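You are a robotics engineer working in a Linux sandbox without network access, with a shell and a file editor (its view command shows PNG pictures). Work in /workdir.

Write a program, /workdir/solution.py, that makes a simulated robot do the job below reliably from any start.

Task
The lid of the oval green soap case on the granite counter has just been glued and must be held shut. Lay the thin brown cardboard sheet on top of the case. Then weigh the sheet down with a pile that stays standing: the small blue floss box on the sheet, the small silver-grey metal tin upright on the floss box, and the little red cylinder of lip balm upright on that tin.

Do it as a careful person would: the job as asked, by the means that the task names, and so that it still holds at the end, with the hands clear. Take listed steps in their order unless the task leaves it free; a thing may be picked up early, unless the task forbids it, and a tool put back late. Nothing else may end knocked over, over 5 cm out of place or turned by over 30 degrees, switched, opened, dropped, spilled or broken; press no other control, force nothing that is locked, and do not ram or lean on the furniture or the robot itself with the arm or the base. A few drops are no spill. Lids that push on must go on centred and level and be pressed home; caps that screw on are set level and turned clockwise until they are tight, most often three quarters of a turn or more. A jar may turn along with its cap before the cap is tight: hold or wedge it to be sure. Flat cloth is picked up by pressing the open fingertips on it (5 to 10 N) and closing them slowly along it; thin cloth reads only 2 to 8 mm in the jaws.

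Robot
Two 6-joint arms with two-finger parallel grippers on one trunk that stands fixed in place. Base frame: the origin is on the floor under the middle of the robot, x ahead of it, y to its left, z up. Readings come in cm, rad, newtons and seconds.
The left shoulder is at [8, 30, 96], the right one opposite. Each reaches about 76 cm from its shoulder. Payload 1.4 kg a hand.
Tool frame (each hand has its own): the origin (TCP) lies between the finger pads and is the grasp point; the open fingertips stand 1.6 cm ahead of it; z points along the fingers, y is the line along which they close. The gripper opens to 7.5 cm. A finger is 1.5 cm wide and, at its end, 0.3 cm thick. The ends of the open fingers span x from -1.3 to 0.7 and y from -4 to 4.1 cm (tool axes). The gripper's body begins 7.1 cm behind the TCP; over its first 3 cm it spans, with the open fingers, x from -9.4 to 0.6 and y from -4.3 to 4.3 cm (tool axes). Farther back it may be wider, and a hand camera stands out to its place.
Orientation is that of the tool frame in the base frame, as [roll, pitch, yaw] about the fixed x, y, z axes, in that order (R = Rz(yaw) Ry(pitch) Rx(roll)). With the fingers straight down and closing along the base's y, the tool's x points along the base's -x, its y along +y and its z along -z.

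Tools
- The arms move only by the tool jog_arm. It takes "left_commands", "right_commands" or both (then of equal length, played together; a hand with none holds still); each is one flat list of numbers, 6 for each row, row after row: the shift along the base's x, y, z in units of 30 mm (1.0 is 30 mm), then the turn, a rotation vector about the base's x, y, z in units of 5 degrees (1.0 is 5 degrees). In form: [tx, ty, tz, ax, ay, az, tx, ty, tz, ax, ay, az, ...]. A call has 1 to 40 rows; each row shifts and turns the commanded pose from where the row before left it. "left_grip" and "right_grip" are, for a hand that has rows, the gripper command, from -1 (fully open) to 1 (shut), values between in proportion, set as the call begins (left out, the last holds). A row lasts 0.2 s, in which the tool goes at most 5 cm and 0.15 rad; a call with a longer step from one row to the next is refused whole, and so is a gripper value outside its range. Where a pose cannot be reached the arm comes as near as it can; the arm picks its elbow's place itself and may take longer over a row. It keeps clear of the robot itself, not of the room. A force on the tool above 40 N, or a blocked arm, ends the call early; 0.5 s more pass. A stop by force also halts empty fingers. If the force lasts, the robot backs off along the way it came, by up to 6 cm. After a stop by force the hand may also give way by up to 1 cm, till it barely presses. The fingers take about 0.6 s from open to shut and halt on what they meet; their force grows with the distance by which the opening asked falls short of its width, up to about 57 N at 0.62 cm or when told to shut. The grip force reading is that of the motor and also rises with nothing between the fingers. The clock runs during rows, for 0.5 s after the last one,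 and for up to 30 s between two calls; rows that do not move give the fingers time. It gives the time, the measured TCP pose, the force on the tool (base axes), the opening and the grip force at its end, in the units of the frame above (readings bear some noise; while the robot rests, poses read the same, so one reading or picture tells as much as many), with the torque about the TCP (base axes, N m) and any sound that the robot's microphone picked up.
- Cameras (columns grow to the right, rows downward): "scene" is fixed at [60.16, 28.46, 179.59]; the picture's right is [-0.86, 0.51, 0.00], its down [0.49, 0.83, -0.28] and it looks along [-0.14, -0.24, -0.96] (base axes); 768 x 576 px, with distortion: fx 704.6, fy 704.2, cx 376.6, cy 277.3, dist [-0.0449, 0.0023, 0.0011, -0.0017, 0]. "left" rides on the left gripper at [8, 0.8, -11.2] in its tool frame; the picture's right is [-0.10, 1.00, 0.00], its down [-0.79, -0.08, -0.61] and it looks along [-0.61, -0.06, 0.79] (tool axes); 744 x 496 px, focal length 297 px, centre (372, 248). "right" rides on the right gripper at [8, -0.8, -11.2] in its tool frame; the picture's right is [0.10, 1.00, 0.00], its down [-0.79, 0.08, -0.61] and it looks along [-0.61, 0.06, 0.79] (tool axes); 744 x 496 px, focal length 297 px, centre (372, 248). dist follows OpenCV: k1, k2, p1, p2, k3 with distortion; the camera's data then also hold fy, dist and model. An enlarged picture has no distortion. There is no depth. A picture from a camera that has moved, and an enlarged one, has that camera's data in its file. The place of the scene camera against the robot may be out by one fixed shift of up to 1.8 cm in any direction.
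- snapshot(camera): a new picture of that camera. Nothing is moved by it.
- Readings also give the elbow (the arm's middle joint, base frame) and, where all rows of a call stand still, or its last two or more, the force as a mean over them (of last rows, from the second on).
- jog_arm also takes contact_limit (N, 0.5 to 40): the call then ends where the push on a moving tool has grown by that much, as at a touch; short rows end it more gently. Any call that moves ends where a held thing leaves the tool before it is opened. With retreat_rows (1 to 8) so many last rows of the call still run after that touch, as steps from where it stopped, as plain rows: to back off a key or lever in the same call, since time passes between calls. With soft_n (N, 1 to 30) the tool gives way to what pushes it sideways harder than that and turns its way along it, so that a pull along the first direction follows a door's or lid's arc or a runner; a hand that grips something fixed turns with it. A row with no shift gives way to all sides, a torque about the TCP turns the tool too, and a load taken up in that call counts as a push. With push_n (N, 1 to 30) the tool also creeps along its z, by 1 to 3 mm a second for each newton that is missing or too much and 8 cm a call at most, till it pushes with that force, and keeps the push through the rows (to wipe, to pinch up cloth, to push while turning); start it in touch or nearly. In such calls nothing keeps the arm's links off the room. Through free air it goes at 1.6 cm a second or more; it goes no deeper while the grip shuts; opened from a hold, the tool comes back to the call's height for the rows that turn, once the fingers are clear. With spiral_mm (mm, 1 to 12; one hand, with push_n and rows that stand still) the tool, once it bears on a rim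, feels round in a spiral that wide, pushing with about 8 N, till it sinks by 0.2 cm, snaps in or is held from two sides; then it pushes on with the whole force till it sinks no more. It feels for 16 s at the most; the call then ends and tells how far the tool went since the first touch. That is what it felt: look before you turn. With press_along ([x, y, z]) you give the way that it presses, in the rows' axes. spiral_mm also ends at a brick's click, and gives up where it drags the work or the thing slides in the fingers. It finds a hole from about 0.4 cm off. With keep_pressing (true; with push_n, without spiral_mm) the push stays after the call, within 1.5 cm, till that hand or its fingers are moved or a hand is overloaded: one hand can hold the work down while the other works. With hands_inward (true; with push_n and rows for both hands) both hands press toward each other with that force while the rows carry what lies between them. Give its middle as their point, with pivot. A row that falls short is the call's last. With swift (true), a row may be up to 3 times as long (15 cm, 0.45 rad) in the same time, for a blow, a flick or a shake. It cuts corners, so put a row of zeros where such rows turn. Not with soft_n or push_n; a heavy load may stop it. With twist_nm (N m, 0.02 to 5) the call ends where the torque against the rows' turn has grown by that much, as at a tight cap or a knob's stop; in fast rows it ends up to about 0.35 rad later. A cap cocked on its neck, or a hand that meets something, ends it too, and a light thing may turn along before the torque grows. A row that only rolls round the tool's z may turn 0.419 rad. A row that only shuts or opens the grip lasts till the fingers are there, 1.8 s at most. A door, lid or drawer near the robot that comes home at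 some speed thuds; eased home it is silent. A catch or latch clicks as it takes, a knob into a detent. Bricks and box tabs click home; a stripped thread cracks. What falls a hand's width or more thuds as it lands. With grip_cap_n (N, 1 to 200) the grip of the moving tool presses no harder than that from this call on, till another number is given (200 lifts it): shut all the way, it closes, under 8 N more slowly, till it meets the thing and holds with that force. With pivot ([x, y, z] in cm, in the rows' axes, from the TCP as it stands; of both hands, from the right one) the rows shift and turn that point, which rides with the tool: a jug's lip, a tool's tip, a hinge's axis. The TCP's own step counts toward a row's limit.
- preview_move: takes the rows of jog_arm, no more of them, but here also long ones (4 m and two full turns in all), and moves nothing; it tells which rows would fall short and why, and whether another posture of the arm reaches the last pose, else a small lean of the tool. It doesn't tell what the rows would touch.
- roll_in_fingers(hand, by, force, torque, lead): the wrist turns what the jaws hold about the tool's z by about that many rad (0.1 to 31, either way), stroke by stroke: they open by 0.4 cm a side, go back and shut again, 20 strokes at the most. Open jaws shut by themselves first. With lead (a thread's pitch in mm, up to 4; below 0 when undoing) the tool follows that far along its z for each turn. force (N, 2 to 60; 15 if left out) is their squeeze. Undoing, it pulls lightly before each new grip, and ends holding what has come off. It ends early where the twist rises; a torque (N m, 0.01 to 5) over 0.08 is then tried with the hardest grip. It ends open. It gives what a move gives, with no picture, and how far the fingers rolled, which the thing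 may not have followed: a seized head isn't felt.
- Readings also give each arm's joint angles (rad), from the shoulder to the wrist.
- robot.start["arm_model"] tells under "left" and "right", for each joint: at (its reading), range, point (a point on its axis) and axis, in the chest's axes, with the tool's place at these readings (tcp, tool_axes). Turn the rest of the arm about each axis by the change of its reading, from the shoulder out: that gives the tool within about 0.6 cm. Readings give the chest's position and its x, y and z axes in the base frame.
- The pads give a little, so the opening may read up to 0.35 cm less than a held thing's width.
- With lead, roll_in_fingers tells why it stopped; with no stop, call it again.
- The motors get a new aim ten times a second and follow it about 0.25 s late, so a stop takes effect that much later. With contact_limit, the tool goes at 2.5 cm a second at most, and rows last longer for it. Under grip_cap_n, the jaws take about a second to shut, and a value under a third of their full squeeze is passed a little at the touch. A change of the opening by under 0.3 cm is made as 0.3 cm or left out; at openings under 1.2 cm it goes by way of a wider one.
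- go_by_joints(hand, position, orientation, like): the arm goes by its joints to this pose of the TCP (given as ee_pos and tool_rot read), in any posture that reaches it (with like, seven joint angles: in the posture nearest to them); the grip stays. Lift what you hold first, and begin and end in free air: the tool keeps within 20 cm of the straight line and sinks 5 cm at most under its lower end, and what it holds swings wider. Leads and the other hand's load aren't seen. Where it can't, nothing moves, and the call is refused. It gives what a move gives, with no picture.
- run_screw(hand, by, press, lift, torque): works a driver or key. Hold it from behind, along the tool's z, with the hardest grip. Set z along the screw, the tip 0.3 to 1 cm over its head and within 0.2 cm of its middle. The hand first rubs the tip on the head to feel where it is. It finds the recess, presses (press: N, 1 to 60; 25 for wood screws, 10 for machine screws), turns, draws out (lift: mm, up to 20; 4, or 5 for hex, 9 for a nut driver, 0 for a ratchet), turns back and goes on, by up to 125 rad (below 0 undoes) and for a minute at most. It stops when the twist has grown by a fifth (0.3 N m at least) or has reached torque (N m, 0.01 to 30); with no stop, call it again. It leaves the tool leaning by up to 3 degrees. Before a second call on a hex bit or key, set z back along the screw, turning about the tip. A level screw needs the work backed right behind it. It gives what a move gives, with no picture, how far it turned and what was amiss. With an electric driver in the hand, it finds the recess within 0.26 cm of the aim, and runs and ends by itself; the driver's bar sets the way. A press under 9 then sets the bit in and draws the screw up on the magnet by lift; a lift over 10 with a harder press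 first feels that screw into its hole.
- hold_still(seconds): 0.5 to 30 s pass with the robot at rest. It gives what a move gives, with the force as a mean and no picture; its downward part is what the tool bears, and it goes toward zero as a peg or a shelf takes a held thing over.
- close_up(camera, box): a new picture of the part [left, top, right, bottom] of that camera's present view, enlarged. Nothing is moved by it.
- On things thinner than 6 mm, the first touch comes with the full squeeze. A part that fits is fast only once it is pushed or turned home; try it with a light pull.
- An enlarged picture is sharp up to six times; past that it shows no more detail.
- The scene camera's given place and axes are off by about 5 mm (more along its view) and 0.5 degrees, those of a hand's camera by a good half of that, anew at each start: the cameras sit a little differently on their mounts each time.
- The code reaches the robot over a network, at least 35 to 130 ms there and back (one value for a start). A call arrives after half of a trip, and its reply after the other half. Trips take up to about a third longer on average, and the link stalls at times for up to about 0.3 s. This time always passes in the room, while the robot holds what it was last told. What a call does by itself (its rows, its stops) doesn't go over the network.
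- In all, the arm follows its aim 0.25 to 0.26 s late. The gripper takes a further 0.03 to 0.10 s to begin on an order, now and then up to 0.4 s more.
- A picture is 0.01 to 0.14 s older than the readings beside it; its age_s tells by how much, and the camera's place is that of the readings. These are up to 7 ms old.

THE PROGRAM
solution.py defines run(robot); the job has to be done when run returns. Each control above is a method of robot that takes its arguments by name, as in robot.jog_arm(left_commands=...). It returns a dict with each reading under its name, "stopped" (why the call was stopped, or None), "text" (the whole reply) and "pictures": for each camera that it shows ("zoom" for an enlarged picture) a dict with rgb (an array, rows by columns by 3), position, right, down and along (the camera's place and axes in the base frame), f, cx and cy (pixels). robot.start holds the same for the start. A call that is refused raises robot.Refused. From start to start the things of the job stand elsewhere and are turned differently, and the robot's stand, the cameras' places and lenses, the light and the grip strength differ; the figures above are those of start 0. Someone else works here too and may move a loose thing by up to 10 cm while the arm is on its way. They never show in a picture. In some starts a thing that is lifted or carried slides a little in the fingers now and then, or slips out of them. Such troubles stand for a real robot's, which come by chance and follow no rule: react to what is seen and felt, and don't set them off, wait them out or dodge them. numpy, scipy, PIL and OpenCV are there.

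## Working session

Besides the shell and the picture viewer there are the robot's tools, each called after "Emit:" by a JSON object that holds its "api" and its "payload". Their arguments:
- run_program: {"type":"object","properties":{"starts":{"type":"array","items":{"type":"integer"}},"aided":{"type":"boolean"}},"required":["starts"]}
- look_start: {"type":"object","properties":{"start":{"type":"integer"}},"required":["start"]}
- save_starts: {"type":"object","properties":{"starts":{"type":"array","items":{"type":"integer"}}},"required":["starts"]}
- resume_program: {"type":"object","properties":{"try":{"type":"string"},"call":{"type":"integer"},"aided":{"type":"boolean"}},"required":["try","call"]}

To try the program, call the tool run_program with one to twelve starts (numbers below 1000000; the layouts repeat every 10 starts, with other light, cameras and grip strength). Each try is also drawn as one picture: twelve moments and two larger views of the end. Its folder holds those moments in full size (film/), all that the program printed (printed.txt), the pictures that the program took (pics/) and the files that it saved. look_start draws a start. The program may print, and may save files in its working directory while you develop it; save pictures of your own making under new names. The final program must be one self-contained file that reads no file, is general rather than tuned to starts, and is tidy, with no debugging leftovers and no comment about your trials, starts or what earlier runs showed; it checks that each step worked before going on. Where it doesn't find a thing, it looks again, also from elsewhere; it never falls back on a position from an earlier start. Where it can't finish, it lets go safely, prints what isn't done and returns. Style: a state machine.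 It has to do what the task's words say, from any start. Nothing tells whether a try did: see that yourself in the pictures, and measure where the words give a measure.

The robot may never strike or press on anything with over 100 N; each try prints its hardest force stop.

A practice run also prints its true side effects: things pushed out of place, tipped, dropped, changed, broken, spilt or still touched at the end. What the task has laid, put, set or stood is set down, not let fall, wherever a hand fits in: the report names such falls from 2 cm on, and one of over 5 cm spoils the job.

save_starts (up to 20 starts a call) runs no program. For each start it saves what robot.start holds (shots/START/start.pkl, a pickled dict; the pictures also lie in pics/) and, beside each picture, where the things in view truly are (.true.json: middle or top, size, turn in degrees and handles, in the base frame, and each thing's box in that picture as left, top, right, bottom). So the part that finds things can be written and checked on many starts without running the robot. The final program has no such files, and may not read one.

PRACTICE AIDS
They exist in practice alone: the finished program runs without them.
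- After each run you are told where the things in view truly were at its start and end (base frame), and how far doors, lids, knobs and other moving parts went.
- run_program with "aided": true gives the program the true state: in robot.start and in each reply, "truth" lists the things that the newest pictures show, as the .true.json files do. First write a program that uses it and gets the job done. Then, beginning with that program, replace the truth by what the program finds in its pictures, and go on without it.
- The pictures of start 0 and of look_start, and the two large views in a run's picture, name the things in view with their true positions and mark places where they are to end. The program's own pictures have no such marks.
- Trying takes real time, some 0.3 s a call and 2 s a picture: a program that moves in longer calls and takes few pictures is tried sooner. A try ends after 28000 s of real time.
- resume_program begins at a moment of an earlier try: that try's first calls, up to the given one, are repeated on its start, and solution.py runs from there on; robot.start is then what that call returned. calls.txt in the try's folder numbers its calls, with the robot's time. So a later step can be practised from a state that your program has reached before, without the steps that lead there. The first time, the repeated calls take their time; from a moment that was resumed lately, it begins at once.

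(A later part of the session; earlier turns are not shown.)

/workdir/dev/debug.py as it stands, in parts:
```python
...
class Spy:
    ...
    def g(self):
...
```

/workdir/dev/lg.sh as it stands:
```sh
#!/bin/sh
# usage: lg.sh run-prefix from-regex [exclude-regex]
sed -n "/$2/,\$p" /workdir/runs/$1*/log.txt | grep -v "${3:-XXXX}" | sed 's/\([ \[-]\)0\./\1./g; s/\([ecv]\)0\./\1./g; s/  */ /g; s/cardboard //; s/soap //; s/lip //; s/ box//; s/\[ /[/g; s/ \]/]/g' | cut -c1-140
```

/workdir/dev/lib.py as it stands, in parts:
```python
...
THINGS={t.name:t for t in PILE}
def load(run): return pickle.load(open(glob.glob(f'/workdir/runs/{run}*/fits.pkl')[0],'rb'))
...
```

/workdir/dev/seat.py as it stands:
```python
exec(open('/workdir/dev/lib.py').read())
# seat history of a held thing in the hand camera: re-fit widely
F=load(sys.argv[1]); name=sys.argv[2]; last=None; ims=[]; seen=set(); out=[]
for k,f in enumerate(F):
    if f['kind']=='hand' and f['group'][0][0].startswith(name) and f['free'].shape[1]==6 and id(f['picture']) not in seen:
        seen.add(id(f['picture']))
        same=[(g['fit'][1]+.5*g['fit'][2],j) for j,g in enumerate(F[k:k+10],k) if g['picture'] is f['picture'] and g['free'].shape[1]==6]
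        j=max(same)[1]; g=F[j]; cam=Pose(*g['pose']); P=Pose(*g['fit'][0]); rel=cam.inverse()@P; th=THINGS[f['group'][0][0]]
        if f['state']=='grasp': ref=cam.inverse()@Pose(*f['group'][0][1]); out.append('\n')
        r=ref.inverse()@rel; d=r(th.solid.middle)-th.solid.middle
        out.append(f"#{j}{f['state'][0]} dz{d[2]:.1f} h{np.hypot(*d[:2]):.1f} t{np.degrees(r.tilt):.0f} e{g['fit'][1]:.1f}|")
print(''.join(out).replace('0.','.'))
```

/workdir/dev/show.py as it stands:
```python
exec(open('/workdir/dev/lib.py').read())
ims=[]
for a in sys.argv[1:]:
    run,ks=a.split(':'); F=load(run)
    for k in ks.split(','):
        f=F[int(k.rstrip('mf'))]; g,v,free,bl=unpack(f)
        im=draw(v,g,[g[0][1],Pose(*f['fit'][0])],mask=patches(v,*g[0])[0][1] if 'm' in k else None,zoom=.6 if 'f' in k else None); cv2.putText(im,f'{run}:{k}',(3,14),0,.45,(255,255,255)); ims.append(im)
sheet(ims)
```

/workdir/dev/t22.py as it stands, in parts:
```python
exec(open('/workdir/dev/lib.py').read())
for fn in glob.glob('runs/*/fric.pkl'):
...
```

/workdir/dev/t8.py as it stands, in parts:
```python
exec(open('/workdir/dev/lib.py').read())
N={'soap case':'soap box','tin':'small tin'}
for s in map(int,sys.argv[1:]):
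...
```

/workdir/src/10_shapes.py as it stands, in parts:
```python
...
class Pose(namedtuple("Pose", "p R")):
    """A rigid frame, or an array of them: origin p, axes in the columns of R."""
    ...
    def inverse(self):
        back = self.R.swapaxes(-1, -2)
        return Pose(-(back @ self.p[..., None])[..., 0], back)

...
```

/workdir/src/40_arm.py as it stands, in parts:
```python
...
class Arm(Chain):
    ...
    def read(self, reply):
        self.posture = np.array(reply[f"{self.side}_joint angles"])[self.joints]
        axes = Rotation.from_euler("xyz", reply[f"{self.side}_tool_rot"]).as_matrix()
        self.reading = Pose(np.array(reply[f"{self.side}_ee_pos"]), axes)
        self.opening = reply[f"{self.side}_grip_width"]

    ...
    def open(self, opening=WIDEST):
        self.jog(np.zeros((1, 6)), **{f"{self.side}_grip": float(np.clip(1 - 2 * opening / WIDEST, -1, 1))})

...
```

View /workdir/start0/pics/000_scene.png

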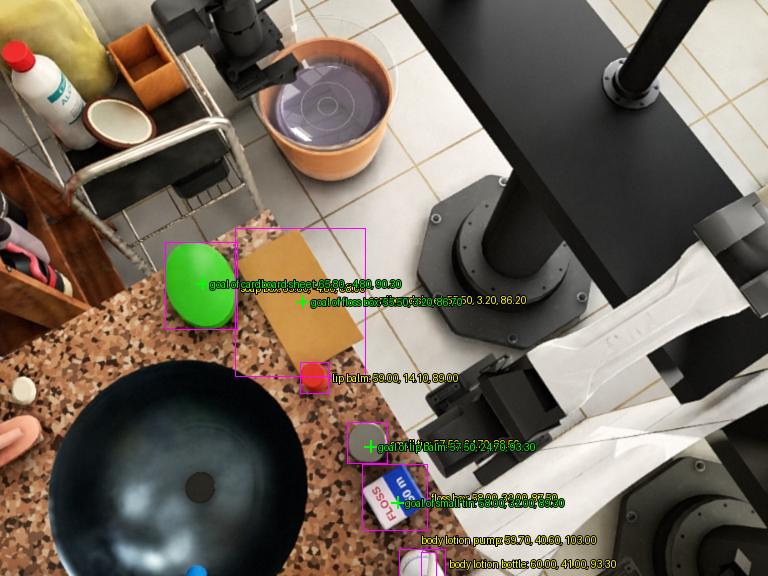

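```bash
cd /workdir && cat runs/012_start8/printed.txt | head -20; sh dev/lg.sh 012_start8 '^PLAN' 'fit#\|locate' | head -150
```

```text
SET_DOWN: the tin has not come down on its spot
ALIGN: the left hand is held up
ALIGN: the left hand is held up
ALIGN: the left hand is held up
PLAN: no hand can bring the lip balm to the pile
SEARCH: not to be seen: lip balm
SEARCH: not to be seen: lip balm
SEARCH: not to be seen: lip balm
PLAN: no hand can bring the lip balm to the pile
SEARCH: not to be seen: lip balm
SEARCH: not to be seen: lip balm
PLAN: no hand can bring the lip balm to the pile
Not on the pile: lip balm
stacked 4 setbacks 12 detours 2 calls 483 real 1338s
PLAN call 42 t=84
 sheet right merit -1.97 yaw 20 pitch 78 spot [61.2 4.43 88.16] grip [-7.5 5. 1.1]
REACH call 42 t=84
 slide [3.06 1.12 -.61] [-.2 -.2 .1] got [3.08 1.2 -.34] [.3 -.3 .2] lag [.2 . -.5] F[-2 -1 2]
 slide [-.02 -.08 -.27] [-.5 .1 -.2] got [-.15 -.05 -.55] [-1. .1 -.3] lag [-. -.2 -.5] F[0 -1 1]
 slide [.12 -.03 .28] [.5 -. .1] got [.15 -.08 .17] [.6 -.1 -.2] lag [. . .3] F[0 2 -3]
 slide [3.62 1.32 -.58] [-.2 -.1 .3] got [3.61 1.29 -.49] [-.1 -.1 .5] lag [.2 . -.6] F[-3 -1 2]
GRASP call 55 t=109
 slide [-. -1.5 2.] [. . .] got [-.05 -1.29 2.4] [1.2 -1. .1] lag [. -.4 -.6] F[0 2 -3]
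 opening .36
CARRY call 61 t=117
ALIGN call 62 t=124
 slide [-.48 .47 -1.02] [.3 -1.6 -.] got [-.48 .43 -1.06] [.6 -1.5 -.3] lag [-.1 .2 -.8] F[2 -1 1]
 slide [-.02 .29 -.44] [-.3 -.1 .3] got [. .23 -.3] [-.3 -.5 .1] lag [. .3 -.5] F[-2 0 2]
SET_DOWN call 73 t=130
 slide [.03 .04 -.74] [-.1 .1 .1] got [.06 -.01 -.24] [. -.8 .2] lag [. .2 -.5] F[-5 -1 3]
 slide [-.01 .04 -.63] [-.1 .6 -.] got [.01 .05 -.61] [.1 .6 -.] lag [.1 .1 -.6] F[-5 -2 1]
 slide [-. . -.32] [-. . .] got [-.05 -.04 -.28] [.3 -.1 -.1] lag [.1 .1 -.4] F[-6 -2 3]
 slide [. . -.18] [-. . .] got [.08 .03 .08] [.3 -.6 .] lag [.1 -. -.4] F[-11 -2 4]
 slide [-. . -.22] [-. . .] got [.02 . .08] [-. -.1 .] lag [.1 . -.5] F[-5 -1 2]
RELEASE call 81 t=139
 slide [-3.32 -6.16 .23] [. . .] got [-3.33 -6.02 -.52] [.1 -. -.1] lag [-.1 -.3 1.] F[5 0 -3]
SURVEY call 85 t=147
PLAN call 91 t=154
 floss left merit -.64 yaw -21 pitch 50 spot [61.26 4.43 88.56] grip [. . 2.3]
REACH call 91 t=154
 slide [2.17 -.98 -2.] [-.1 . -.] got [2.07 -1.05 -2.04] [-.1 .1 .2] lag [.4 .1 .1] F[-5 -1 1]
 slide [2.76 -1.23 -2.35] [-.1 -.1 .3] got [2.79 -1.33 -2.21] [-.2 -.2 .1] lag [.3 .1 -.1] F[-6 0 0]
GRASP call 102 t=171
 slide [-.23 .13 -.06] [. . .1] got [-.2 .09 -.06] [. -.2 -.1] lag [-. .2 .2] F[3 0 -1]
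 slide [. . 2.] [. . .] got [-.17 -.18 1.51] [-.2 .8 -.2] lag [.3 .2 1.] F[0 -1 -3]
 opening 6.17
CARRY call 108 t=178
ALIGN call 109 t=186
 slide [-.02 -.08 -1.07] [.6 2. .] got [-.1 -.09 -.85] [.3 1.8 .1] lag [. -.1 -.4] F[-5 3 -2]
 slide [.08 .02 -.22] [.3 .2 -.1] got [.09 .01 -.26] [.6 .3 -.1] lag [.1 .1 -.4] F[-7 3 -2]
 slide [-.13 .04 -.49] [-.3 -.2 -.1] got [-.3 .05 -1.05] [.1 .7 -.1] lag [.2 . .8] F[-2 1 -1]
 slide [.17 -.01 .56] [-.4 -.9 .] got [.24 .06 .08] [-.3 -.6 .1] lag [.1 . 1.3] F[7 -3 0]
 slide [-.07 -.07 .48] [-.1 -.3 -.1] got [-.11 -.19 1.06] [-.1 -.4 -.1] lag [-. -. 1.2] F[4 -1 0]
 slide [.04 .12 -.59] [. .1 .] got [-. .17 -.86] [.2 .5 -.2] lag [.1 .1 -.3] F[-2 0 0]
SET_DOWN call 121 t=196
 slide [-.01 .08 -.58] [-.1 -.2 .1] got [.14 -.01 -.54] [-.3 -.6 .] lag [-.2 .3 -.3] F[6 -3 2]
 slide [-. . -.31] [. . .] got [.1 -.17 -.09] [-.2 -.5 -.1] lag [-.4 .3 -1.3] F[4 -2 3]
 slide [-. . -.26] [. . .] got [.17 -.12 -.03] [-.2 -.6 -.] lag [-.6 .3 -1.4] F[3 0 3]
RELEASE call 126 t=202
 slide [-4.78 2.23 4.6] [. . .] got [-5.17 2.38 2.96] [.9 2.2 -.1] lag [-.3 .3 .6] F[4 -3 0]
SURVEY call 130 t=209
PLAN call 135 t=214
 tin left merit -.17 yaw 10 pitch 55 spot [61.7 4.12 91.56] grip [. . 4.2]
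REACH call 135 t=214
 slide [2.58 .44 -1.67] [-.1 -.2 .3] got [2.64 .33 -1.49] [.1 -.4 .1] lag [.3 .1 -.1] F[-3 -1 0]
 slide [3.16 .37 -2.34] [-.3 .1 .1] got [3.2 .28 -2.14] [-.1 -.2 .1] lag [.3 . -.1] F[-5 0 1]
 slide [-.04 .1 -.2] [-.2 .3 -.] got [-.01 .09 -.22] [-.2 .3 -.1] lag [. .1 -.3] F[-7 0 1]
GRASP call 147 t=232
 slide [-.17 .09 .14] [-. -.1 -.] got [-.04 .03 .1] [-.1 . -.4] lag [-.3 .2 .1] F[4 1 0]
 slide [. . 2.] [. . .] got [-.34 -.18 .96] [-.3 1.5 -.2] lag [.4 .2 1.8] F[0 0 -3]
 opening 4.72
CARRY call 153 t=240
ALIGN call 154 t=249
 slide [.24 -.24 -1.06] [1.1 2.7 .1] got [.01 -.17 -1.17] [1.4 3.1 -.1] lag [.2 -.2 -.1] F[-6 3 -2]
 slide [.23 -.07 .12] [-.3 -.5 .2] got [.15 .04 -.06] [-.1 -.2 .4] lag [.4 -.2 .2] F[-6 3 -2]
 slide [.08 -.11 .18] [-.3 -.3 -.2] got [.17 -.15 .39] [-.2 -.3 -.4] lag [.2 -.2 -.] F[-3 2 -1]
 slide [-.09 .04 -.21] [-. . .2] got [.06 . -.2] [. -. .1] lag [.1 -.1 .4] F[2 -1 1]
 slide [-.22 .11 -.51] [-1. -1.9 -.] got [-.16 .08 -1.16] [-1. -1.7 -.2] lag [-.1 .1 1.1] F[5 -3 1]
 slide [-.06 .03 .65] [. -.1 .1] got [-.23 .03 1.04] [.2 .1 -.1] lag [. . 1.6] F[7 -3 1]
 slide [.17 -.01 -.39] [-.2 -.2 .2] got [.1 .09 -.68] [.1 .1 .4] lag [.3 -. -.2] F[-1 0 0]
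 slide [.06 -.1 .28] [-.3 -.3 -.2] got [.09 -.14 .34] [-.3 -.2 -.3] lag [.3 -.2 .7] F[-3 1 -1]
SET_DOWN call 168 t=263
 slide [.02 .03 -.77] [-.1 -.5 .1] got [.19 -.14 -.71] [-.1 -.7 -.] lag [.1 .2 .7] F[3 -1 1]
 slide [-. . -.41] [-. -. .] got [.4 -.29 -.03] [-.8 -1.8 -.1] lag [-.4 .3 .3] F[6 -2 1]
 slide [-. . -.4] [. . .] got [.31 -.17 -.06] [-.4 -1. -.] lag [-.4 .2 -.8] F[6 -3 3]
 TROUBLE the tin has not come down on its spot
RECOVER call 173 t=268
 slide [. . 2.] [. . .] got [-.19 .12 1.47] [.4 1. -.1] lag [.2 -.1 .3] F[-7 3 -2]
SURVEY call 178 t=280
PLAN call 181 t=280
 tin left merit -.17 yaw 10 pitch 55 spot [61.8 4.06 91.56] grip 
CARRY call 181 t=280
ALIGN call 182 t=289
 slide [.14 -.23 -1.15] [2.1 4.7 .1] got [-.03 -.25 -1.43] [2.5 5.3 .1] lag [.1 -.1 .1] F[-7 4 -2]
 slide [.17 .02 .28] [-.4 -.6 -.] got [.09 .11 .23] [-.2 -. -.1] lag [.1 . .3] F[0 -1 -1]
 slide [.13 .07 -.47] [-1.2 -2.8 -.1] got [.09 -.04 -1.06] [-1. -2.5 -.3] lag [.1 .3 .9] F[11 -6 2]
 slide [.04 .11 .59] [-.2 -.2 .2] got [-.1 .28 .25] [.3 .7 .4] lag [.2 .2 1.8] F[0 0 -3]
 slide [.15 -.17 .33] [-.4 -.9 -.1] got [.03 -.38 .24] [-.6 -.9 -.5] lag [. . 1.8] F[8 -4 0]
 slide [.12 .22 .09] [.1 -.1 .4] got [-.1 .42 -.3] [.7 .8 .6] lag [.3 .1 .4] F[-5 2 -2]
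CARRY call 194 t=300
ALIGN call 195 t=309
 slide [.01 .03 -.97] [. -.6 .] got [-.07 -.05 -1.32] [-.1 -. -.1] lag [.2 .1 .] F[2 0 0]
 slide [.08 .08 .35] [.2 -.6 .2] got [.13 .04 .1] [.2 -.5 .2] lag [.2 .2 .7] F[4 0 0]
 slide [-.05 .04 .26] [-. -.1 -.1] got [-.26 -.07 -.21] [-.3 .8 -.2] lag [.3 .2 1.2] F[1 0 -2]
 slide [.21 .11 .46] [.3 -.8 .1] got [.1 -.01 .32] [.3 -.4 -.1] lag [.5 .3 1.5] F[2 0 -3]
 slide [.13 .08 -.43] [-.1 -.5 .1] got [-.03 .02 -.64] [-.2 -.1 -.1] lag [.2 .2 -.1] F[-1 -1 1]
 slide [.16 .06 .21] [.1 -.5 .1] got [.24 .02 .31] [. -.8 .3] lag [.5 .2 .7] F[0 0 0]
 slide [-.19 .01 -.53] [.2 -1.1 -.2] got [-.42 -.07 -1.08] [. -.1 -.5] lag [.2 .2 .7] F[4 0 -1]
 slide [.23 .08 .55] [.2 -.9 .3] got [.16 . .21] [. -.4 .2] lag [.6 .2 1.6] F[0 0 -3]
 slide [.07 .08 .34] [.1 -.5 .] got [.1 .06 .25] [.2 -.5 -.2] lag [.4 .2 1.4] F[2 1 -1]
SET_DOWN call 212 t=326
 slide [-.03 . -.68] [-.1 -. .] got [-.16 -.17 -.88] [-.2 .6 -.3] lag [.2 .2 -.1] F[0 -1 0]
 slide [. . -.24] [. -. .] got [.1 -.08 -.46] [.1 -.1 .] lag [.1 .1 .] F[0 1 1]
RELEASE call 216 t=330
 slide [-5.19 -.81 4.62] [. . .] got [-5.08 -.8 4.4] [-.1 .1 -.] lag [-.4 . .1] F[3 1 0]
SURVEY call 220 t=337
PLAN call 225 t=341
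 tin left merit -.14 yaw 9 pitch 55 spot [61.83 4.05 91.56] grip [. . 4.2]
REACH call 225 t=341
 slide [2.34 .38 -1.67] [. .2 .1] got [2.38 .31 -1.68] [. .1 -.] lag [.3 .1 .2] F[-3 0 0]
 slide [3.18 .55 -2.16] [. .1 .1] got [3.29 .57 -2.09] [.1 -.3 .3] lag [.3 .2 .1] F[-3 -1 0]
GRASP call 236 t=358
 slide [-.15 -.04 .01] [-.2 .4 -.2] got [-.03 -.09 .09] [-.1 . -.3] lag [-.1 .2 .2] F[0 -1 -1]
 slide [. . 2.] [. . .] got [-.38 -.18 1.03] [-.3 1.7 -.2] lag [.4 .2 1.4] F[0 1 -4]
 opening 4.69
CARRY call 242 t=366
ALIGN call 243 t=374
 slide [.07 -.2 -1.04] [-.7 -1.4 .2] got [.1 -.15 -2.32] [-.1 -.2 .1] lag [-.2 -.2 1.6] F[8 -2 0]
 slide [-.03 -.05 1.29] [-.7 -1.2 .2] got [-.17 -.06 .94] [-.4 -1.1 .4] lag [-.1 -.2 1.9] F[6 -2 0]
 slide [.15 .01 .34] [-.2 -.1 -.2] got [.15 .13 .1] [.2 .6 -.3] lag [.1 -. .1] F[-8 3 -3]
 slide [-. -.13 .24] [-.4 -.8 .] got [-.11 -.18 -.79] [.1 .3 -.1] lag [.1 -.1 1.2] F[5 -2 1]
 TROUBLE the left hand is held up
RECOVER call 249 t=382
 slide [. . 2.] [. . .] got [-.15 .15 1.62] [.3 .6 .2] lag [.2 -.1 .2] F[-7 3 -3]
SURVEY call 254 t=392
PLAN call 257 t=392
 tin left merit -.14 yaw 9 pitch 55 spot [61.83 4.05 91.56] grip 
CARRY call 257 t=392
ALIGN call 258 t=400
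CARRY call 260 t=400
ALIGN call 261 t=409
 slide [.11 .22 -.92] [-.2 -.3 .4] got [-.15 .14 -1.11] [-.3 .5 .2] lag [.1 .3 -.3] F[0 0 1]
 slide [.25 .08 .2] [.1 -.8 .1] got [.33 .13 .2] [.1 -1. .1] lag [. .4 .2] F[1 0 1]
 slide [-.1 -.09 -.53] [. -.2 -.2] got [-.08 -.32 -.67] [-.3 .2 -.6] lag [. .1 -.2] F[0 0 2]
 slide [-.02 .23 .14] [.4 -.4 .4] got [-.22 .2 -.36] [.3 . .3] lag [.2 .3 .6] F[1 0 -1]
 slide [.2 .03 .5] [. -.4 .1] got [-.11 -.13 .12] [-.1 .7 -.2] lag [.4 .2 1.1] F[-2 0 -2]
 slide [.31 .16 .38] [.2 -1.1 .2] got [.2 .14 .21] [.3 -.6 .4] lag [.3 .3 1.1] F[2 1 -2]
SET_DOWN call 273 t=420
 slide [.03 -.01 -.61] [. -.7 -.2] got [.17 -.01 -.54] [.1 -.5 -.5] lag [-.1 . -.4] F[0 1 2]
 slide [-. -. -.34] [-. -. .] got [.23 .02 -.06] [.1 -1. -.] lag [-.4 -. -.9] F[0 0 3]
 slide [-. -. -.31] [-. . .] got [.18 .02 -.04] [. -.6 .] lag [-.5 -.1 -1.2] F[-1 -1 3]
RELEASE call 278 t=426
 slide [-5.15 -.85 4.67] [. . .] got [-5.29 -.9 4.08] [-.2 .7 -.1] lag [-.4 -. .1] F[3 1 0]
SURVEY call 282 t=434
PLAN call 287 t=438
 tin left merit -.13 yaw 9 pitch 55 spot [61.83 4.05 91.56] grip [. . 4.2]
REACH call 287 t=438
 slide [2.5 .39 -1.87] [.1 -.2 -.2] got [2.67 .27 -1.69] [. -.4 -.4] lag [.3 .1 .1] F[-3 -1 0]
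 slide [3.03 .54 -2.33] [. .2 .2] got [3.14 .51 -2.02] [-.2 -.4 .2] lag [.3 .1 -.] F[-3 0 1]
 slide [-.11 .03 -.3] [.2 .6 -.] got [-.13 .04 -.35] [.3 .6 -.1] lag [-.1 .1 -.6] F[-3 0 2]
GRASP call 299 t=456
 slide [. . 2.] [. . .] got [-.35 -.09 1.15] [-.3 1.6 .] lag [.4 .1 1.3] F[1 -1 -3]
 opening 4.69
CARRY call 304 t=463
```

View /workdir/runs/012_start8/film.png

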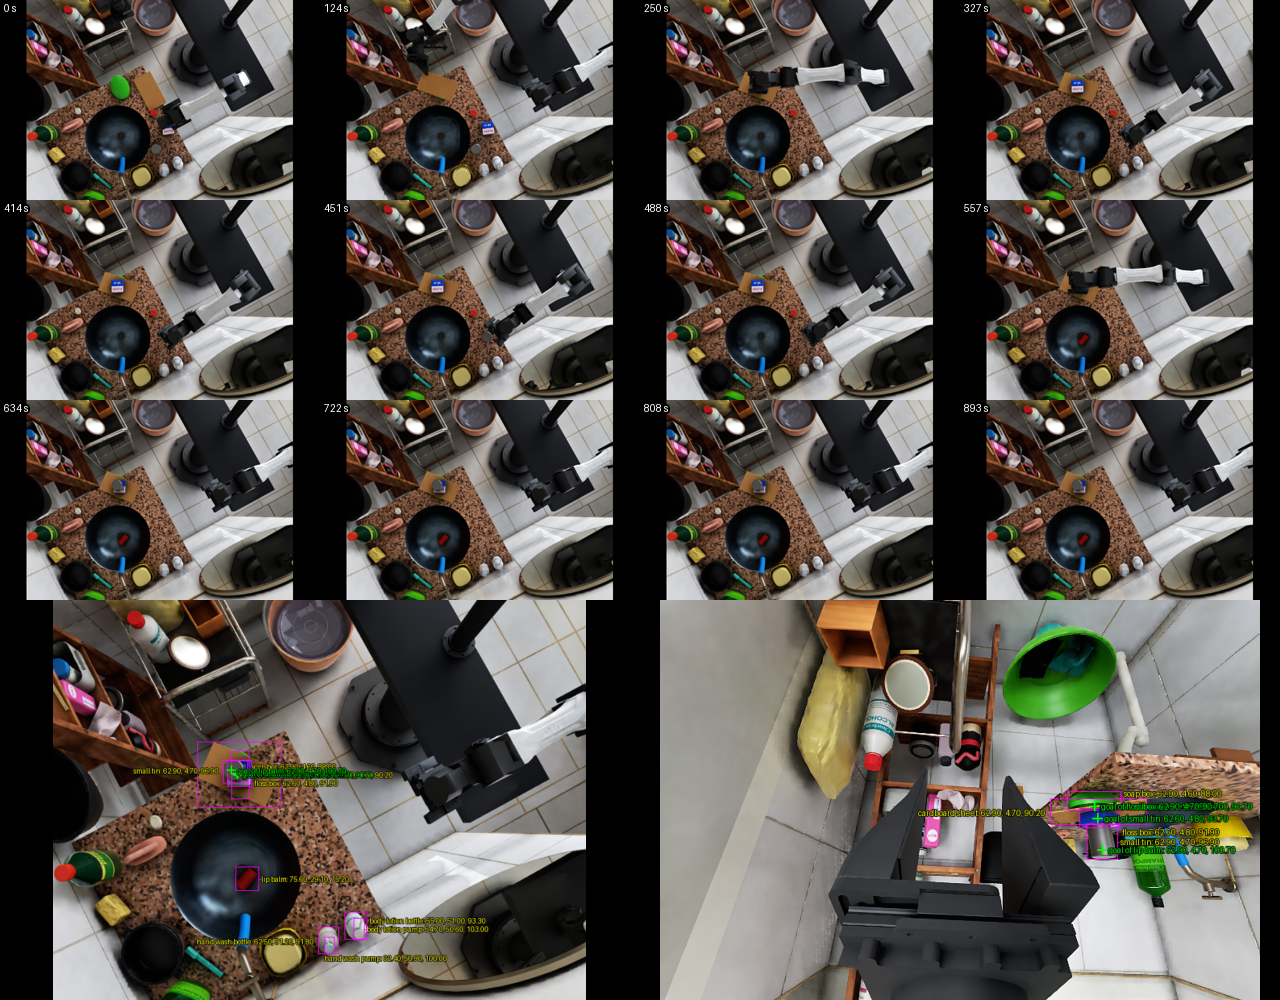

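```bash
cd /workdir && cat runs/012_start3/printed.txt | head -20; sh dev/lg.sh 012_start3 '^PLAN' 'fit#\|locate\|slide' | cut -c1-150 | head -120; head -c 1500 runs/012_start3/calls.txt; grep -n -i "left the tool\|stopped" runs/012_start3/calls.txt | cut -c1-200
```

```text
ALIGN: the cardboard sheet is no longer where it was
SEARCH: not to be seen: cardboard sheet
CARRY: the right arm was stopped: stopped in row 8 (right hand): the held thing left the tool; the commanded pose is now the measured one
ALIGN: the floss box is not in the fingers
SET_DOWN: the floss box has not come down on its spot
SET_DOWN: the floss box has not come down on its spot
SET_DOWN: the floss box has not come down on its spot
SET_DOWN: the floss box has not come down on its spot
SET_DOWN: the floss box has not come down on its spot
CARRY: the left arm was stopped: stopped in row 11 (left hand): the held thing left the tool; the commanded pose is now the measured one
ALIGN: the floss box is not in the fingers
PLAN: no hand can bring the cardboard sheet to the pile
Not on the pile: cardboard sheet, floss box, tin, lip balm
stacked 1 setbacks 12 detours 5 calls 796 real 1815s
PLAN call 42 t=78
 sheet right merit -2.16 yaw 10 pitch 78 spot [68.37 .27 88.56] grip [-7.5 5. 1.1]
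REACH call 42 t=78
GRASP call 53 t=101
 opening .36
CARRY call 61 t=112
ALIGN call 62 t=119
SET_DOWN call 72 t=126
RELEASE call 80 t=136
SURVEY call 84 t=143
PLAN call 90 t=150
 floss left merit -.85 yaw 41 pitch 65 spot [68.49 .31 88.96] grip [. . 2.3]
REACH call 90 t=150
GRASP call 102 t=169
 opening 5.78
CARRY call 111 t=181
ALIGN call 113 t=193
CARRY call 115 t=193
ALIGN call 116 t=199
SET_DOWN call 136 t=218
RELEASE call 141 t=223
SURVEY call 145 t=229
PLAN call 151 t=234
 floss right merit -.77 yaw 57 pitch 60 spot [68.56 .21 88.96] grip [. . 2.3]
REACH call 151 t=234
GRASP call 162 t=255
 opening 6.17
CARRY call 168 t=262
ALIGN call 169 t=268
 TROUBLE the sheet is no longer where it was
RECOVER call 171 t=268
SURVEY call 177 t=277
SEARCH call 183 t=277
 TROUBLE not to be seen: sheet
RECOVER call 190 t=295
SURVEY call 197 t=300
SEARCH call 202 t=300
PLAN call 207 t=313
 floss right merit -.77 yaw 59 pitch 60 spot [50.64 3.32 84.56] grip 
CARRY call 207 t=313
ALIGN call 208 t=318
CARRY call 210 t=318
ALIGN call 211 t=320
SET_DOWN call 223 t=330
RELEASE call 228 t=336
SURVEY call 232 t=342
PLAN call 240 t=348
 sheet right merit -.98 yaw 45 pitch 87 spot [68.37 .27 88.56] grip [-7.5 5. .72]
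REACH call 240 t=348
GRASP call 255 t=375
 opening .34
CARRY call 265 t=388
ALIGN call 266 t=392
SET_DOWN call 281 t=404
RELEASE call 289 t=413
SURVEY call 293 t=422
PLAN call 299 t=428
 floss right merit -.74 yaw 37 pitch 60 spot [68.57 .43 88.96] grip [. . 2.3]
REACH call 299 t=428
GRASP call 312 t=451
 opening 6.16
CARRY call 317 t=457
 !! stopped stopped in row 8 (right hand): the held thing left the tool; the commanded pose is now the measured one
 TROUBLE the right arm was stopped: stopped in row 8 (right hand): the held thing left the tool; the commanded pose is now the measured one
RECOVER call 318 t=460
SURVEY call 325 t=466
PLAN call 329 t=466
 floss right merit -.74 yaw 38 pitch 60 spot [68.66 .35 88.96] grip 
CARRY call 329 t=466
ALIGN call 330 t=471
 TROUBLE the floss is not in the fingers
RECOVER call 331 t=471
SURVEY call 339 t=477
PLAN call 345 t=486
 floss left merit -.78 yaw -12 pitch 65 spot [68.58 .42 88.96] grip [. . 2.3]
REACH call 345 t=486
GRASP call 358 t=507
 opening 6.21
CARRY call 366 t=518
ALIGN call 367 t=520
SET_DOWN call 380 t=531
RELEASE call 386 t=538
SURVEY call 390 t=545
PLAN call 396 t=550
 floss left merit -.79 yaw -13 pitch 65 spot [68.58 .43 88.96] grip [. . 2.3]
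REACH call 396 t=550
GRASP call 409 t=570
 opening 6.23
CARRY call 417 t=581
ALIGN call 418 t=587
CARRY call 423 t=589
ALIGN call 424 t=595
SET_DOWN call 443 t=615
 TROUBLE the floss has not come down on its spot
RECOVER call 450 t=626
SURVEY call 460 t=633
PLAN call 467 t=633
 floss left merit -.79 yaw -16 pitch 65 spot [51.28 32.76 84.56] grip 
CARRY call 467 t=633
ALIGN call 468 t=641
CARRY call 481 t=655
ALIGN call 482 t=659
CARRY call 484 t=659
ALIGN call 485 t=664
CARRY call 487 t=664
ALIGN call 488 t=668
CARRY call 490 t=668
ALIGN call 491 t=673
SET_DOWN call 513 t=698
 TROUBLE the floss has not come down on its spot
RECOVER call 519 t=707
SURVEY call 526 t=719
PLAN call 530 t=719
 floss left merit -.79 yaw -16 pitch 65 spot [50.64 9.08 84.56] grip 
CARRY call 530 t=719
ALIGN call 531 t=722
CARRY call 536 t=725
ALIGN call 537 t=729
CARRY call 539 t=729
ALIGN call 540 t=732
1 2.7 s jog_arm
2 5.5 s jog_arm
3 5.5 s snapshot
4 8.2 s jog_arm
5 11.0 s jog_arm
6 11.1 s snapshot
7 11.4 s snapshot
8 12.4 s close_up
9 12.7 s close_up
10 12.8 s close_up
11 12.9 s close_up
12 13.0 s close_up
13 13.7 s snapshot
14 13.8 s close_up
15 14.4 s close_up
16 15.9 s close_up
17 17.4 s close_up
18 17.9 s close_up
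19 23.5 s jog_arm
20 23.6 s snapshot
21 29.4 s jog_arm
22 29.4 s snapshot
23 36.8 s jog_arm
24 36.9 s snapshot
25 43.3 s jog_arm
26 43.4 s snapshot
27 48.9 s jog_arm
28 55.8 s jog_arm
29 55.9 s snapshot
30 61.5 s jog_arm
31 61.6 s snapshot
32 69.1 s jog_arm
33 69.1 s snapshot
34 72.5 s jog_arm
35 72.6 s snapshot
36 77.9 s jog_arm
37 78.0 s snapshot
38 78.1 s close_up
39 78.3 s close_up
40 78.4 s close_up
41 78.7 s close_up
42 78.9 s close_up
43 85.4 s jog_arm
44 91.6 s jog_arm
45 91.7 s snapshot
46 91.9 s snapshot
47 94.7 s jog_arm
48 94.8 s snapshot
49 94.9 s snapshot
50 97.8 s jog_arm
51 97.9 s snapshot
52 98.0 s snapshot
53 101.3 s jog_arm
54 101.3 s snapshot
55 101.5 s snapshot
56 103.1 s jog_arm
57 104.3 s jog_arm
58 109.6 s jog_arm
59 112.0 s jog_arm
60 112.1 s snapshot
61 112.3 s close_up
62 119.3 s jog_arm
63 119.4 s snapshot
64 119.6 s close_up
65 120.2 s snapshot
66 122.5 s jog_arm
67 123.7 s jog_arm
68 125.1 s jog_arm
69 126.5 s jog_arm
70 126.6 s snapshot
71 126.7 s close_up
72 126.8 s snapshot
73 129.1 s jog_arm
74 131.1 s jog_arm
75 132.7 s jog_arm
76 134.1 s jog_arm
77 135.5 s jog_arm
78 135.6 s snapshot
79 135.7 s close_up
80 135.8 s snapsho
```

```bash
cd /workdir && python3 dev/seat.py 012_start3 floss; python3 dev/seat.py 012_start8 tin;  python3 dev/seat.py 012_start8 floss; python3 dev/seat.py 011_start8 floss; python3 dev/seat.py 011_start8 tin
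```

```text
#193g dz.4 h1.2 t18 e.7|#203a dz.4 h1.2 t18 e.8|#220a dz.5 h1.4 t21 e.8|#229a dz.5 h1.4 t21 e.8|#238a dz.5 h1.4 t20 e.8|#247a dz.5 h1.5 t22 e.8|#256s dz.2 h1.7 t18 e.7|
#314g dz.2 h.2 t2 e.8|#323a dz-2.5 h.7 t35 e.8|#384a dz-2.4 h.3 t26 e.8|#392a dz-2.4 h.3 t28 e.9|#400a dz-2.4 h.3 t26 e.8|#408a dz-2.4 h.3 t26 e.8|#416s dz-2.4 h.3 t25 e.9|
#617g dz.0 h.1 t3 e.7|
#717g dz.8 h.2 t16 e.7|#725a dz.8 h.2 t16 e.8|#734a dz.8 h.2 t16 e.8|#743a dz.8 h.2 t16 e.8|#756s dz.2 h.2 t5 e.6|
#823g dz-.2 h.2 t4 e.7|#829a dz-.2 h.3 t3 e.8|#841a dz.6 h.2 t16 e.9|#862a dz.6 h.2 t15 e.6|#876a dz.6 h.1 t17 e.7|#885a dz.5 h.1 t15 e.7|#900a dz-.1 h.2 t2 e.7|#915s dz-.1 h.2 t2 e.7|#964a dz-.1 h.2 t3 e.7|#980a dz.7 h.1 t18 e.6|#1000a dz-.1 h.1 t2 e.7|#1017a dz.6 h.1 t17 e.7|#1036a dz-.1 h.1 t2 e.8|#1053a dz.6 h.1 t17 e.7|#1073a dz.3 h.2 t8 e.7|#1089a dz.6 h.1 t17 e.9|#1108a dz-.1 h.2 t1 e.6|#1125a dz.6 h.1 t17 e.7|#1142s dz.6 h.1 t18 e.6|#1175a dz.7 h.1 t20 e.8|#1190a dz-.1 h.2 t2 e.8|#1204a dz.4 h.1 t15 e.8|#1220a dz.1 h.2 t14 e.8|#1229a dz.1 h.2 t14 e.8|#1238a dz.2 h.2 t16 e.8|#1247a dz.1 h.2 t14 e.7|#1256s dz.1 h.2 t14 e.8|#1293a dz.1 h.2 t14 e.8|#1302a dz.1 h.2 t13 e.8|#1311a dz.1 h.2 t12 e.7|#1320s dz.1 h.2 t13 e.8|#1386a dz.1 h.2 t15 e.8|#1401a dz.1 h.2 t14 e.8|#1409a dz.2 h.2 t15 e.8|#1417s dz.1 h.2 t16 e.7|#1431a dz-.4 h.3 t14 e.9|#1440a dz-.4 h.4 t13 e.8|#1449a dz-.4 h.4 t13 e.9|#1458s dz-.4 h.4 t12 e.7|
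#1518g dz.8 h.2 t18 e.8|#1530a dz.7 h.2 t16 e.8|#1544a dz.7 h.2 t16 e.8|#1553a dz.7 h.2 t16 e.8|#1563s dz.4 h.2 t9 e.5|
#1632g dz-.6 h.8 t4 e.6|

#327g dz.2 h.3 t1 e.6|#336a dz.2 h.3 t3 e.7|#348a dz.3 h.3 t1 e.7|#368a dz.3 h.4 t0 e.7|#390s dz.1 h.2 t5 e.7|#413a dz.2 h.3 t1 e.8|#425a dz.2 h.4 t2 e.6|#452a dz-2.4 h.2 t7 e.6|#467a dz-2.0 h.4 t0 e.4|#484a dz-2.0 h.2 t7 e.3|#503a dz-1.8 h.2 t6 e.4|#525a dz-2.7 h.3 t3 e.4|#541s dz-1.4 h.3 t4 e.4|
#613g dz.0 h.0 t3 e.6|#617a dz.1 h.1 t0 e.7|#639a dz-.5 h.2 t9 e.8|#654a dz-.5 h.2 t9 e.7|#665a dz-.5 h.2 t9 e.7|#687a dz-.5 h.2 t8 e.6|#706s dz-.5 h.2 t9 e.7|
#771g dz.2 h.3 t8 e.6|#779a dz-.8 h.1 t3 e.8|#796a dz-1.3 h.2 t6 e.8|#819a dz-1.5 h.1 t5 e.6|#835a dz-1.3 h.2 t4 e.7|#849a dz-1.9 h.0 t5 e.7|#866s dz-2.0 h.1 t8 e.7|

#228g dz.1 h.2 t0 e.9|#229a dz-.0 h.1 t3 e.9|#239a dz-.0 h.1 t3 e.9|#249a dz-.0 h.1 t3 e.9|#262s dz-.4 h.2 t1 e.7|

#179g dz.0 h.1 t0 e.9|#188a dz.2 h.3 t1 e.2|#198a dz.8 h.3 t4 e.2|#208a dz.9 h.4 t4 e.3|#218a dz1.0 h.2 t4 e.2|#228s dz-.4 h.1 t0 e.2|
```

```bash
cd /workdir && cat > dev/seat.py <<'EOF'
exec(open('/workdir/dev/lib.py').read())
# seat history of a held thing: fitted against true shift of its middle since the grasp (camera frame turned back to the world of the grasp)
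F=load(sys.argv[1]); name=sys.argv[2]; seen=set(); out=[]
TN={'tin':'small tin'}
def true(f,n):
    for t in (f['truth']['things'] if isinstance(f['truth'],dict) else f['truth'] or []):
        if t['name']==TN.get(n,n): return np.array(t['centre'])
prev=None
for k,f in enumerate(F):
    n=f['group'][0][0]
    if f['kind']!='hand' or not n.startswith(name): continue
    th=THINGS[n]
    if f['free'].shape[1]!=6:
        if f['state'] in('reach','grasp') and true(f,n) is not None: off=Pose(*f['fit'][0])(th.solid.middle)-true(f,n)
        continue
    if id(f['picture']) in seen: continue
    seen.add(id(f['picture']))
    same=[(g['fit'][1]+.5*g['fit'][2],j) for j,g in enumerate(F[k:k+10],k) if g['picture'] is f['picture'] and g['free'].shape[1]==6]
    j=max(same)[1]; g=F[j]; cam=Pose(*g['pose']); P=Pose(*g['fit'][0]); rel=cam.inverse()@P
    if f['state']=='grasp': ref=cam.inverse()@Pose(*f['group'][0][1]); out.append('\n')
    r=ref.inverse()@rel; d=r(th.solid.middle)-th.solid.middle; t=true(f,n)
    tr=f"(true dz{((cam@ref).inverse()(t+off)-th.solid.middle)[2]:.1f})" if t is not None else ''
    out.append(f"#{j}{f['state'][0]} dz{d[2]:.1f}{tr} t{np.degrees(r.tilt):.0f} e{g['fit'][1]:.1f}|")
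print(''.join(out).replace('0.','.'))
EOF
python3 dev/seat.py 012_start8 tin; python3 dev/seat.py 012_start3 floss | cut -c1-400; python3 - <<'EOF'
exec(open('/workdir/dev/lib.py').read())
F=load('012_start8'); print(F[452]['truth'])
EOF
```

```text
#327g dz.2(true dz.0) t1 e.6|#336a dz.2(true dz.1) t3 e.7|#348a dz.3(true dz.1) t1 e.7|#368a dz.3(true dz.1) t0 e.7|#390s dz.1(true dz.1) t5 e.7|#413a dz.2(true dz.0) t1 e.8|#425a dz.2(true dz.0) t2 e.6|#452a dz-2.4(true dz.0) t7 e.6|#467a dz-2.0(true dz.2) t0 e.4|#484a dz-2.0(true dz.0) t7 e.3|#503a dz-1.8(true dz.1) t6 e.4|#525a dz-2.7(true dz.1) t3 e.4|#541s dz-1.4(true dz.2) t4 e.4|
#613g dz.0(true dz-.1) t3 e.6|#617a dz.1(true dz-.0) t0 e.7|#639a dz-.5(true dz-.7) t9 e.8|#654a dz-.5(true dz-.5) t9 e.7|#665a dz-.5(true dz-.6) t9 e.7|#687a dz-.5(true dz-.6) t8 e.6|#706s dz-.5(true dz-.5) t9 e.7|
#771g dz.2(true dz-.1) t8 e.6|#779a dz-.8(true dz-.9) t3 e.8|#796a dz-1.3(true dz-1.6) t6 e.8|#819a dz-1.5(true dz-1.6) t5 e.6|#835a dz-1.3(true dz-1.6) t4 e.7|#849a dz-1.9(true dz-2.1) t5 e.7|#866s dz-2.0(true dz-2.1) t8 e.7|

#193g dz.4(true dz.0) t18 e.7|#203a dz.4(true dz-.2) t18 e.8|#220a dz.5(true dz-.0) t21 e.8|#229a dz.5(true dz-.1) t21 e.8|#238a dz.5(true dz.0) t20 e.8|#247a dz.5(true dz.0) t22 e.8|#256s dz.2(true dz.1) t18 e.7|
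#314g dz.2(true dz.1) t2 e.8|#323a dz-2.5(true dz-2.6) t35 e.8|#384a dz-2.4(true dz-2.4) t26 e.8|#392a dz-2.4(true dz-2.4) t28 e.9|#400a dz-2.4(true dz-2.3) t26 e.8|#408a dz-2.4(true dz-2.4) t26 e.8|#416s dz-2.4(true dz-2.3) t25 e.9|
#617g dz.0(true dz.1) t3 e.7|
#717g dz.8(true dz-.1) t16 e.7|#725a dz.8(true dz-.1) t16 e.8|#734a dz.8(true dz-.1) t16 e.8|#743a dz.8(true dz-.1) t16 e.8|#756s dz.2(true dz.0) t5 e.6|
#823g dz-.2(true dz-.2) t4 e.7|#829a dz-.2(true dz-.3) t3 e.8|#841a dz.6(true dz-.3) t16 e.9|#862a dz.6(true dz-.1) t15 e.6|#876a dz.6(true dz-.2) t17 e.7|#885a dz.5(true dz-.1) t15 e.7|#900a dz-.1(true dz-.1) t2 e.7|#915s dz-.1(true dz-.1) t2 e.7|#964a dz-.1(true dz-.2) t3 e.7|#980a dz.7(true dz-.2) t18 e.6|#1000a dz-.1(true dz-.1) t2 e.7|#1017a dz.6(true dz-.2) t17 e.7|#1036a dz-.1(true dz-.1) t
#1518g dz.8(true dz-.2) t18 e.8|#1530a dz.7(true dz-.1) t16 e.8|#1544a dz.7(true dz-.1) t16 e.8|#1553a dz.7(true dz-.1) t16 e.8|#1563s dz.4(true dz.0) t9 e.5|
#1632g dz-.6(true dz-.1) t4 e.6|
[{'name': 'cardboard sheet', 'centre': [63.3, 4.4, 90.2], 'size': [18.5, 10.0, 0.4], 'yaw': -48.0, 'tilt': 0, 'foot_top_z': [90.0, 90.4]}, {'name': 'soap box', 'centre': [62.9, 4.6, 88.0], 'size': [12.9, 9.2, 4.0], 'yaw': -95.0, 'tilt': 0, 'foot_top_z': [86.0, 90.0]}, {'name': 'floss box', 'centre': [63.5, 4.2, 91.9], 'size': [5.8, 6.2, 3.0], 'yaw': -25.0, 'tilt': 0, 'foot_top_z': [90.4, 93.4]}, {'name': 'small tin', 'centre': [63.8, 4.2, 97.2], 'size': [4.8, 4.8, 7.0], 'yaw': -56.0, 'tilt': 0, 'foot_top_z': [93.7, 100.8]}, {'name': 'lip balm', 'centre': [54.0, 24.1, 89.0], 'size': [3.2, 3.2, 6.0], 'yaw': -90.0, 'tilt': 0, 'foot_top_z': [86.0, 92.0]}, {'name': 'soap sliver', 'centre': [88.0, 5.0, 86.3], 'size': [4.0, 3.2, 0.7], 'yaw': -90.0, 'tilt': 0, 'foot_top_z': [86.0, 86.7]},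 {'name': 'nail brush', 'centre': [93.2, 10.5, 88.8], 'size': [11.4, 4.8, 5.7], 'yaw': 0.0, 'tilt': 0, 'foot_top_z': [86.0, 91.7]}, {'name': 'disinfectant bottle', 'centre': [104.4, 8.8, 97.9], 'size': [9.3, 7.4, 23.8], 'yaw': -65.0, 'tilt': 0, 'foot_top_z': [86.0, 109.8]}, {'name': 'lid', 'centre': [104.4, 8.8, 109.0], 'size': [3.6, 3.6, 2.2], 'yaw': -65.0, 'tilt': 0, 'foot_top_z': [107.9, 110.1]}, {'name': 'wooden spatula', 'centre': [90.5, -30.0, 103.2], 'size': [10.0, 0.8, 0.5], 'yaw': -85.0, 'tilt': 0, 'foot_top_z': [103.0, 103.5]}, {'name': 'rag', 'centre': [91.8, -25.8, 78.6], 'corners': [[98.9, -24.9, 78.2], [90.6, -20.4, 79.9], [85.2, -27.6, 77.8], [88.6, -33.5, 78.6]], 'top_z': 83.0, 'own_corners': [[91.1, -20.6, 76.6], [98.7, -23.6, 76.6], [88.6, -33.5, 78.6], [93.2, -29.3, 77.3]], 'lies_open': 0.38}]
```

```bash
cd /workdir && python3 dev/show.py 012_start8:327,425,452,467,771,779,819,849 012_start3:193,314,323,717
```

```text
(no output)
```

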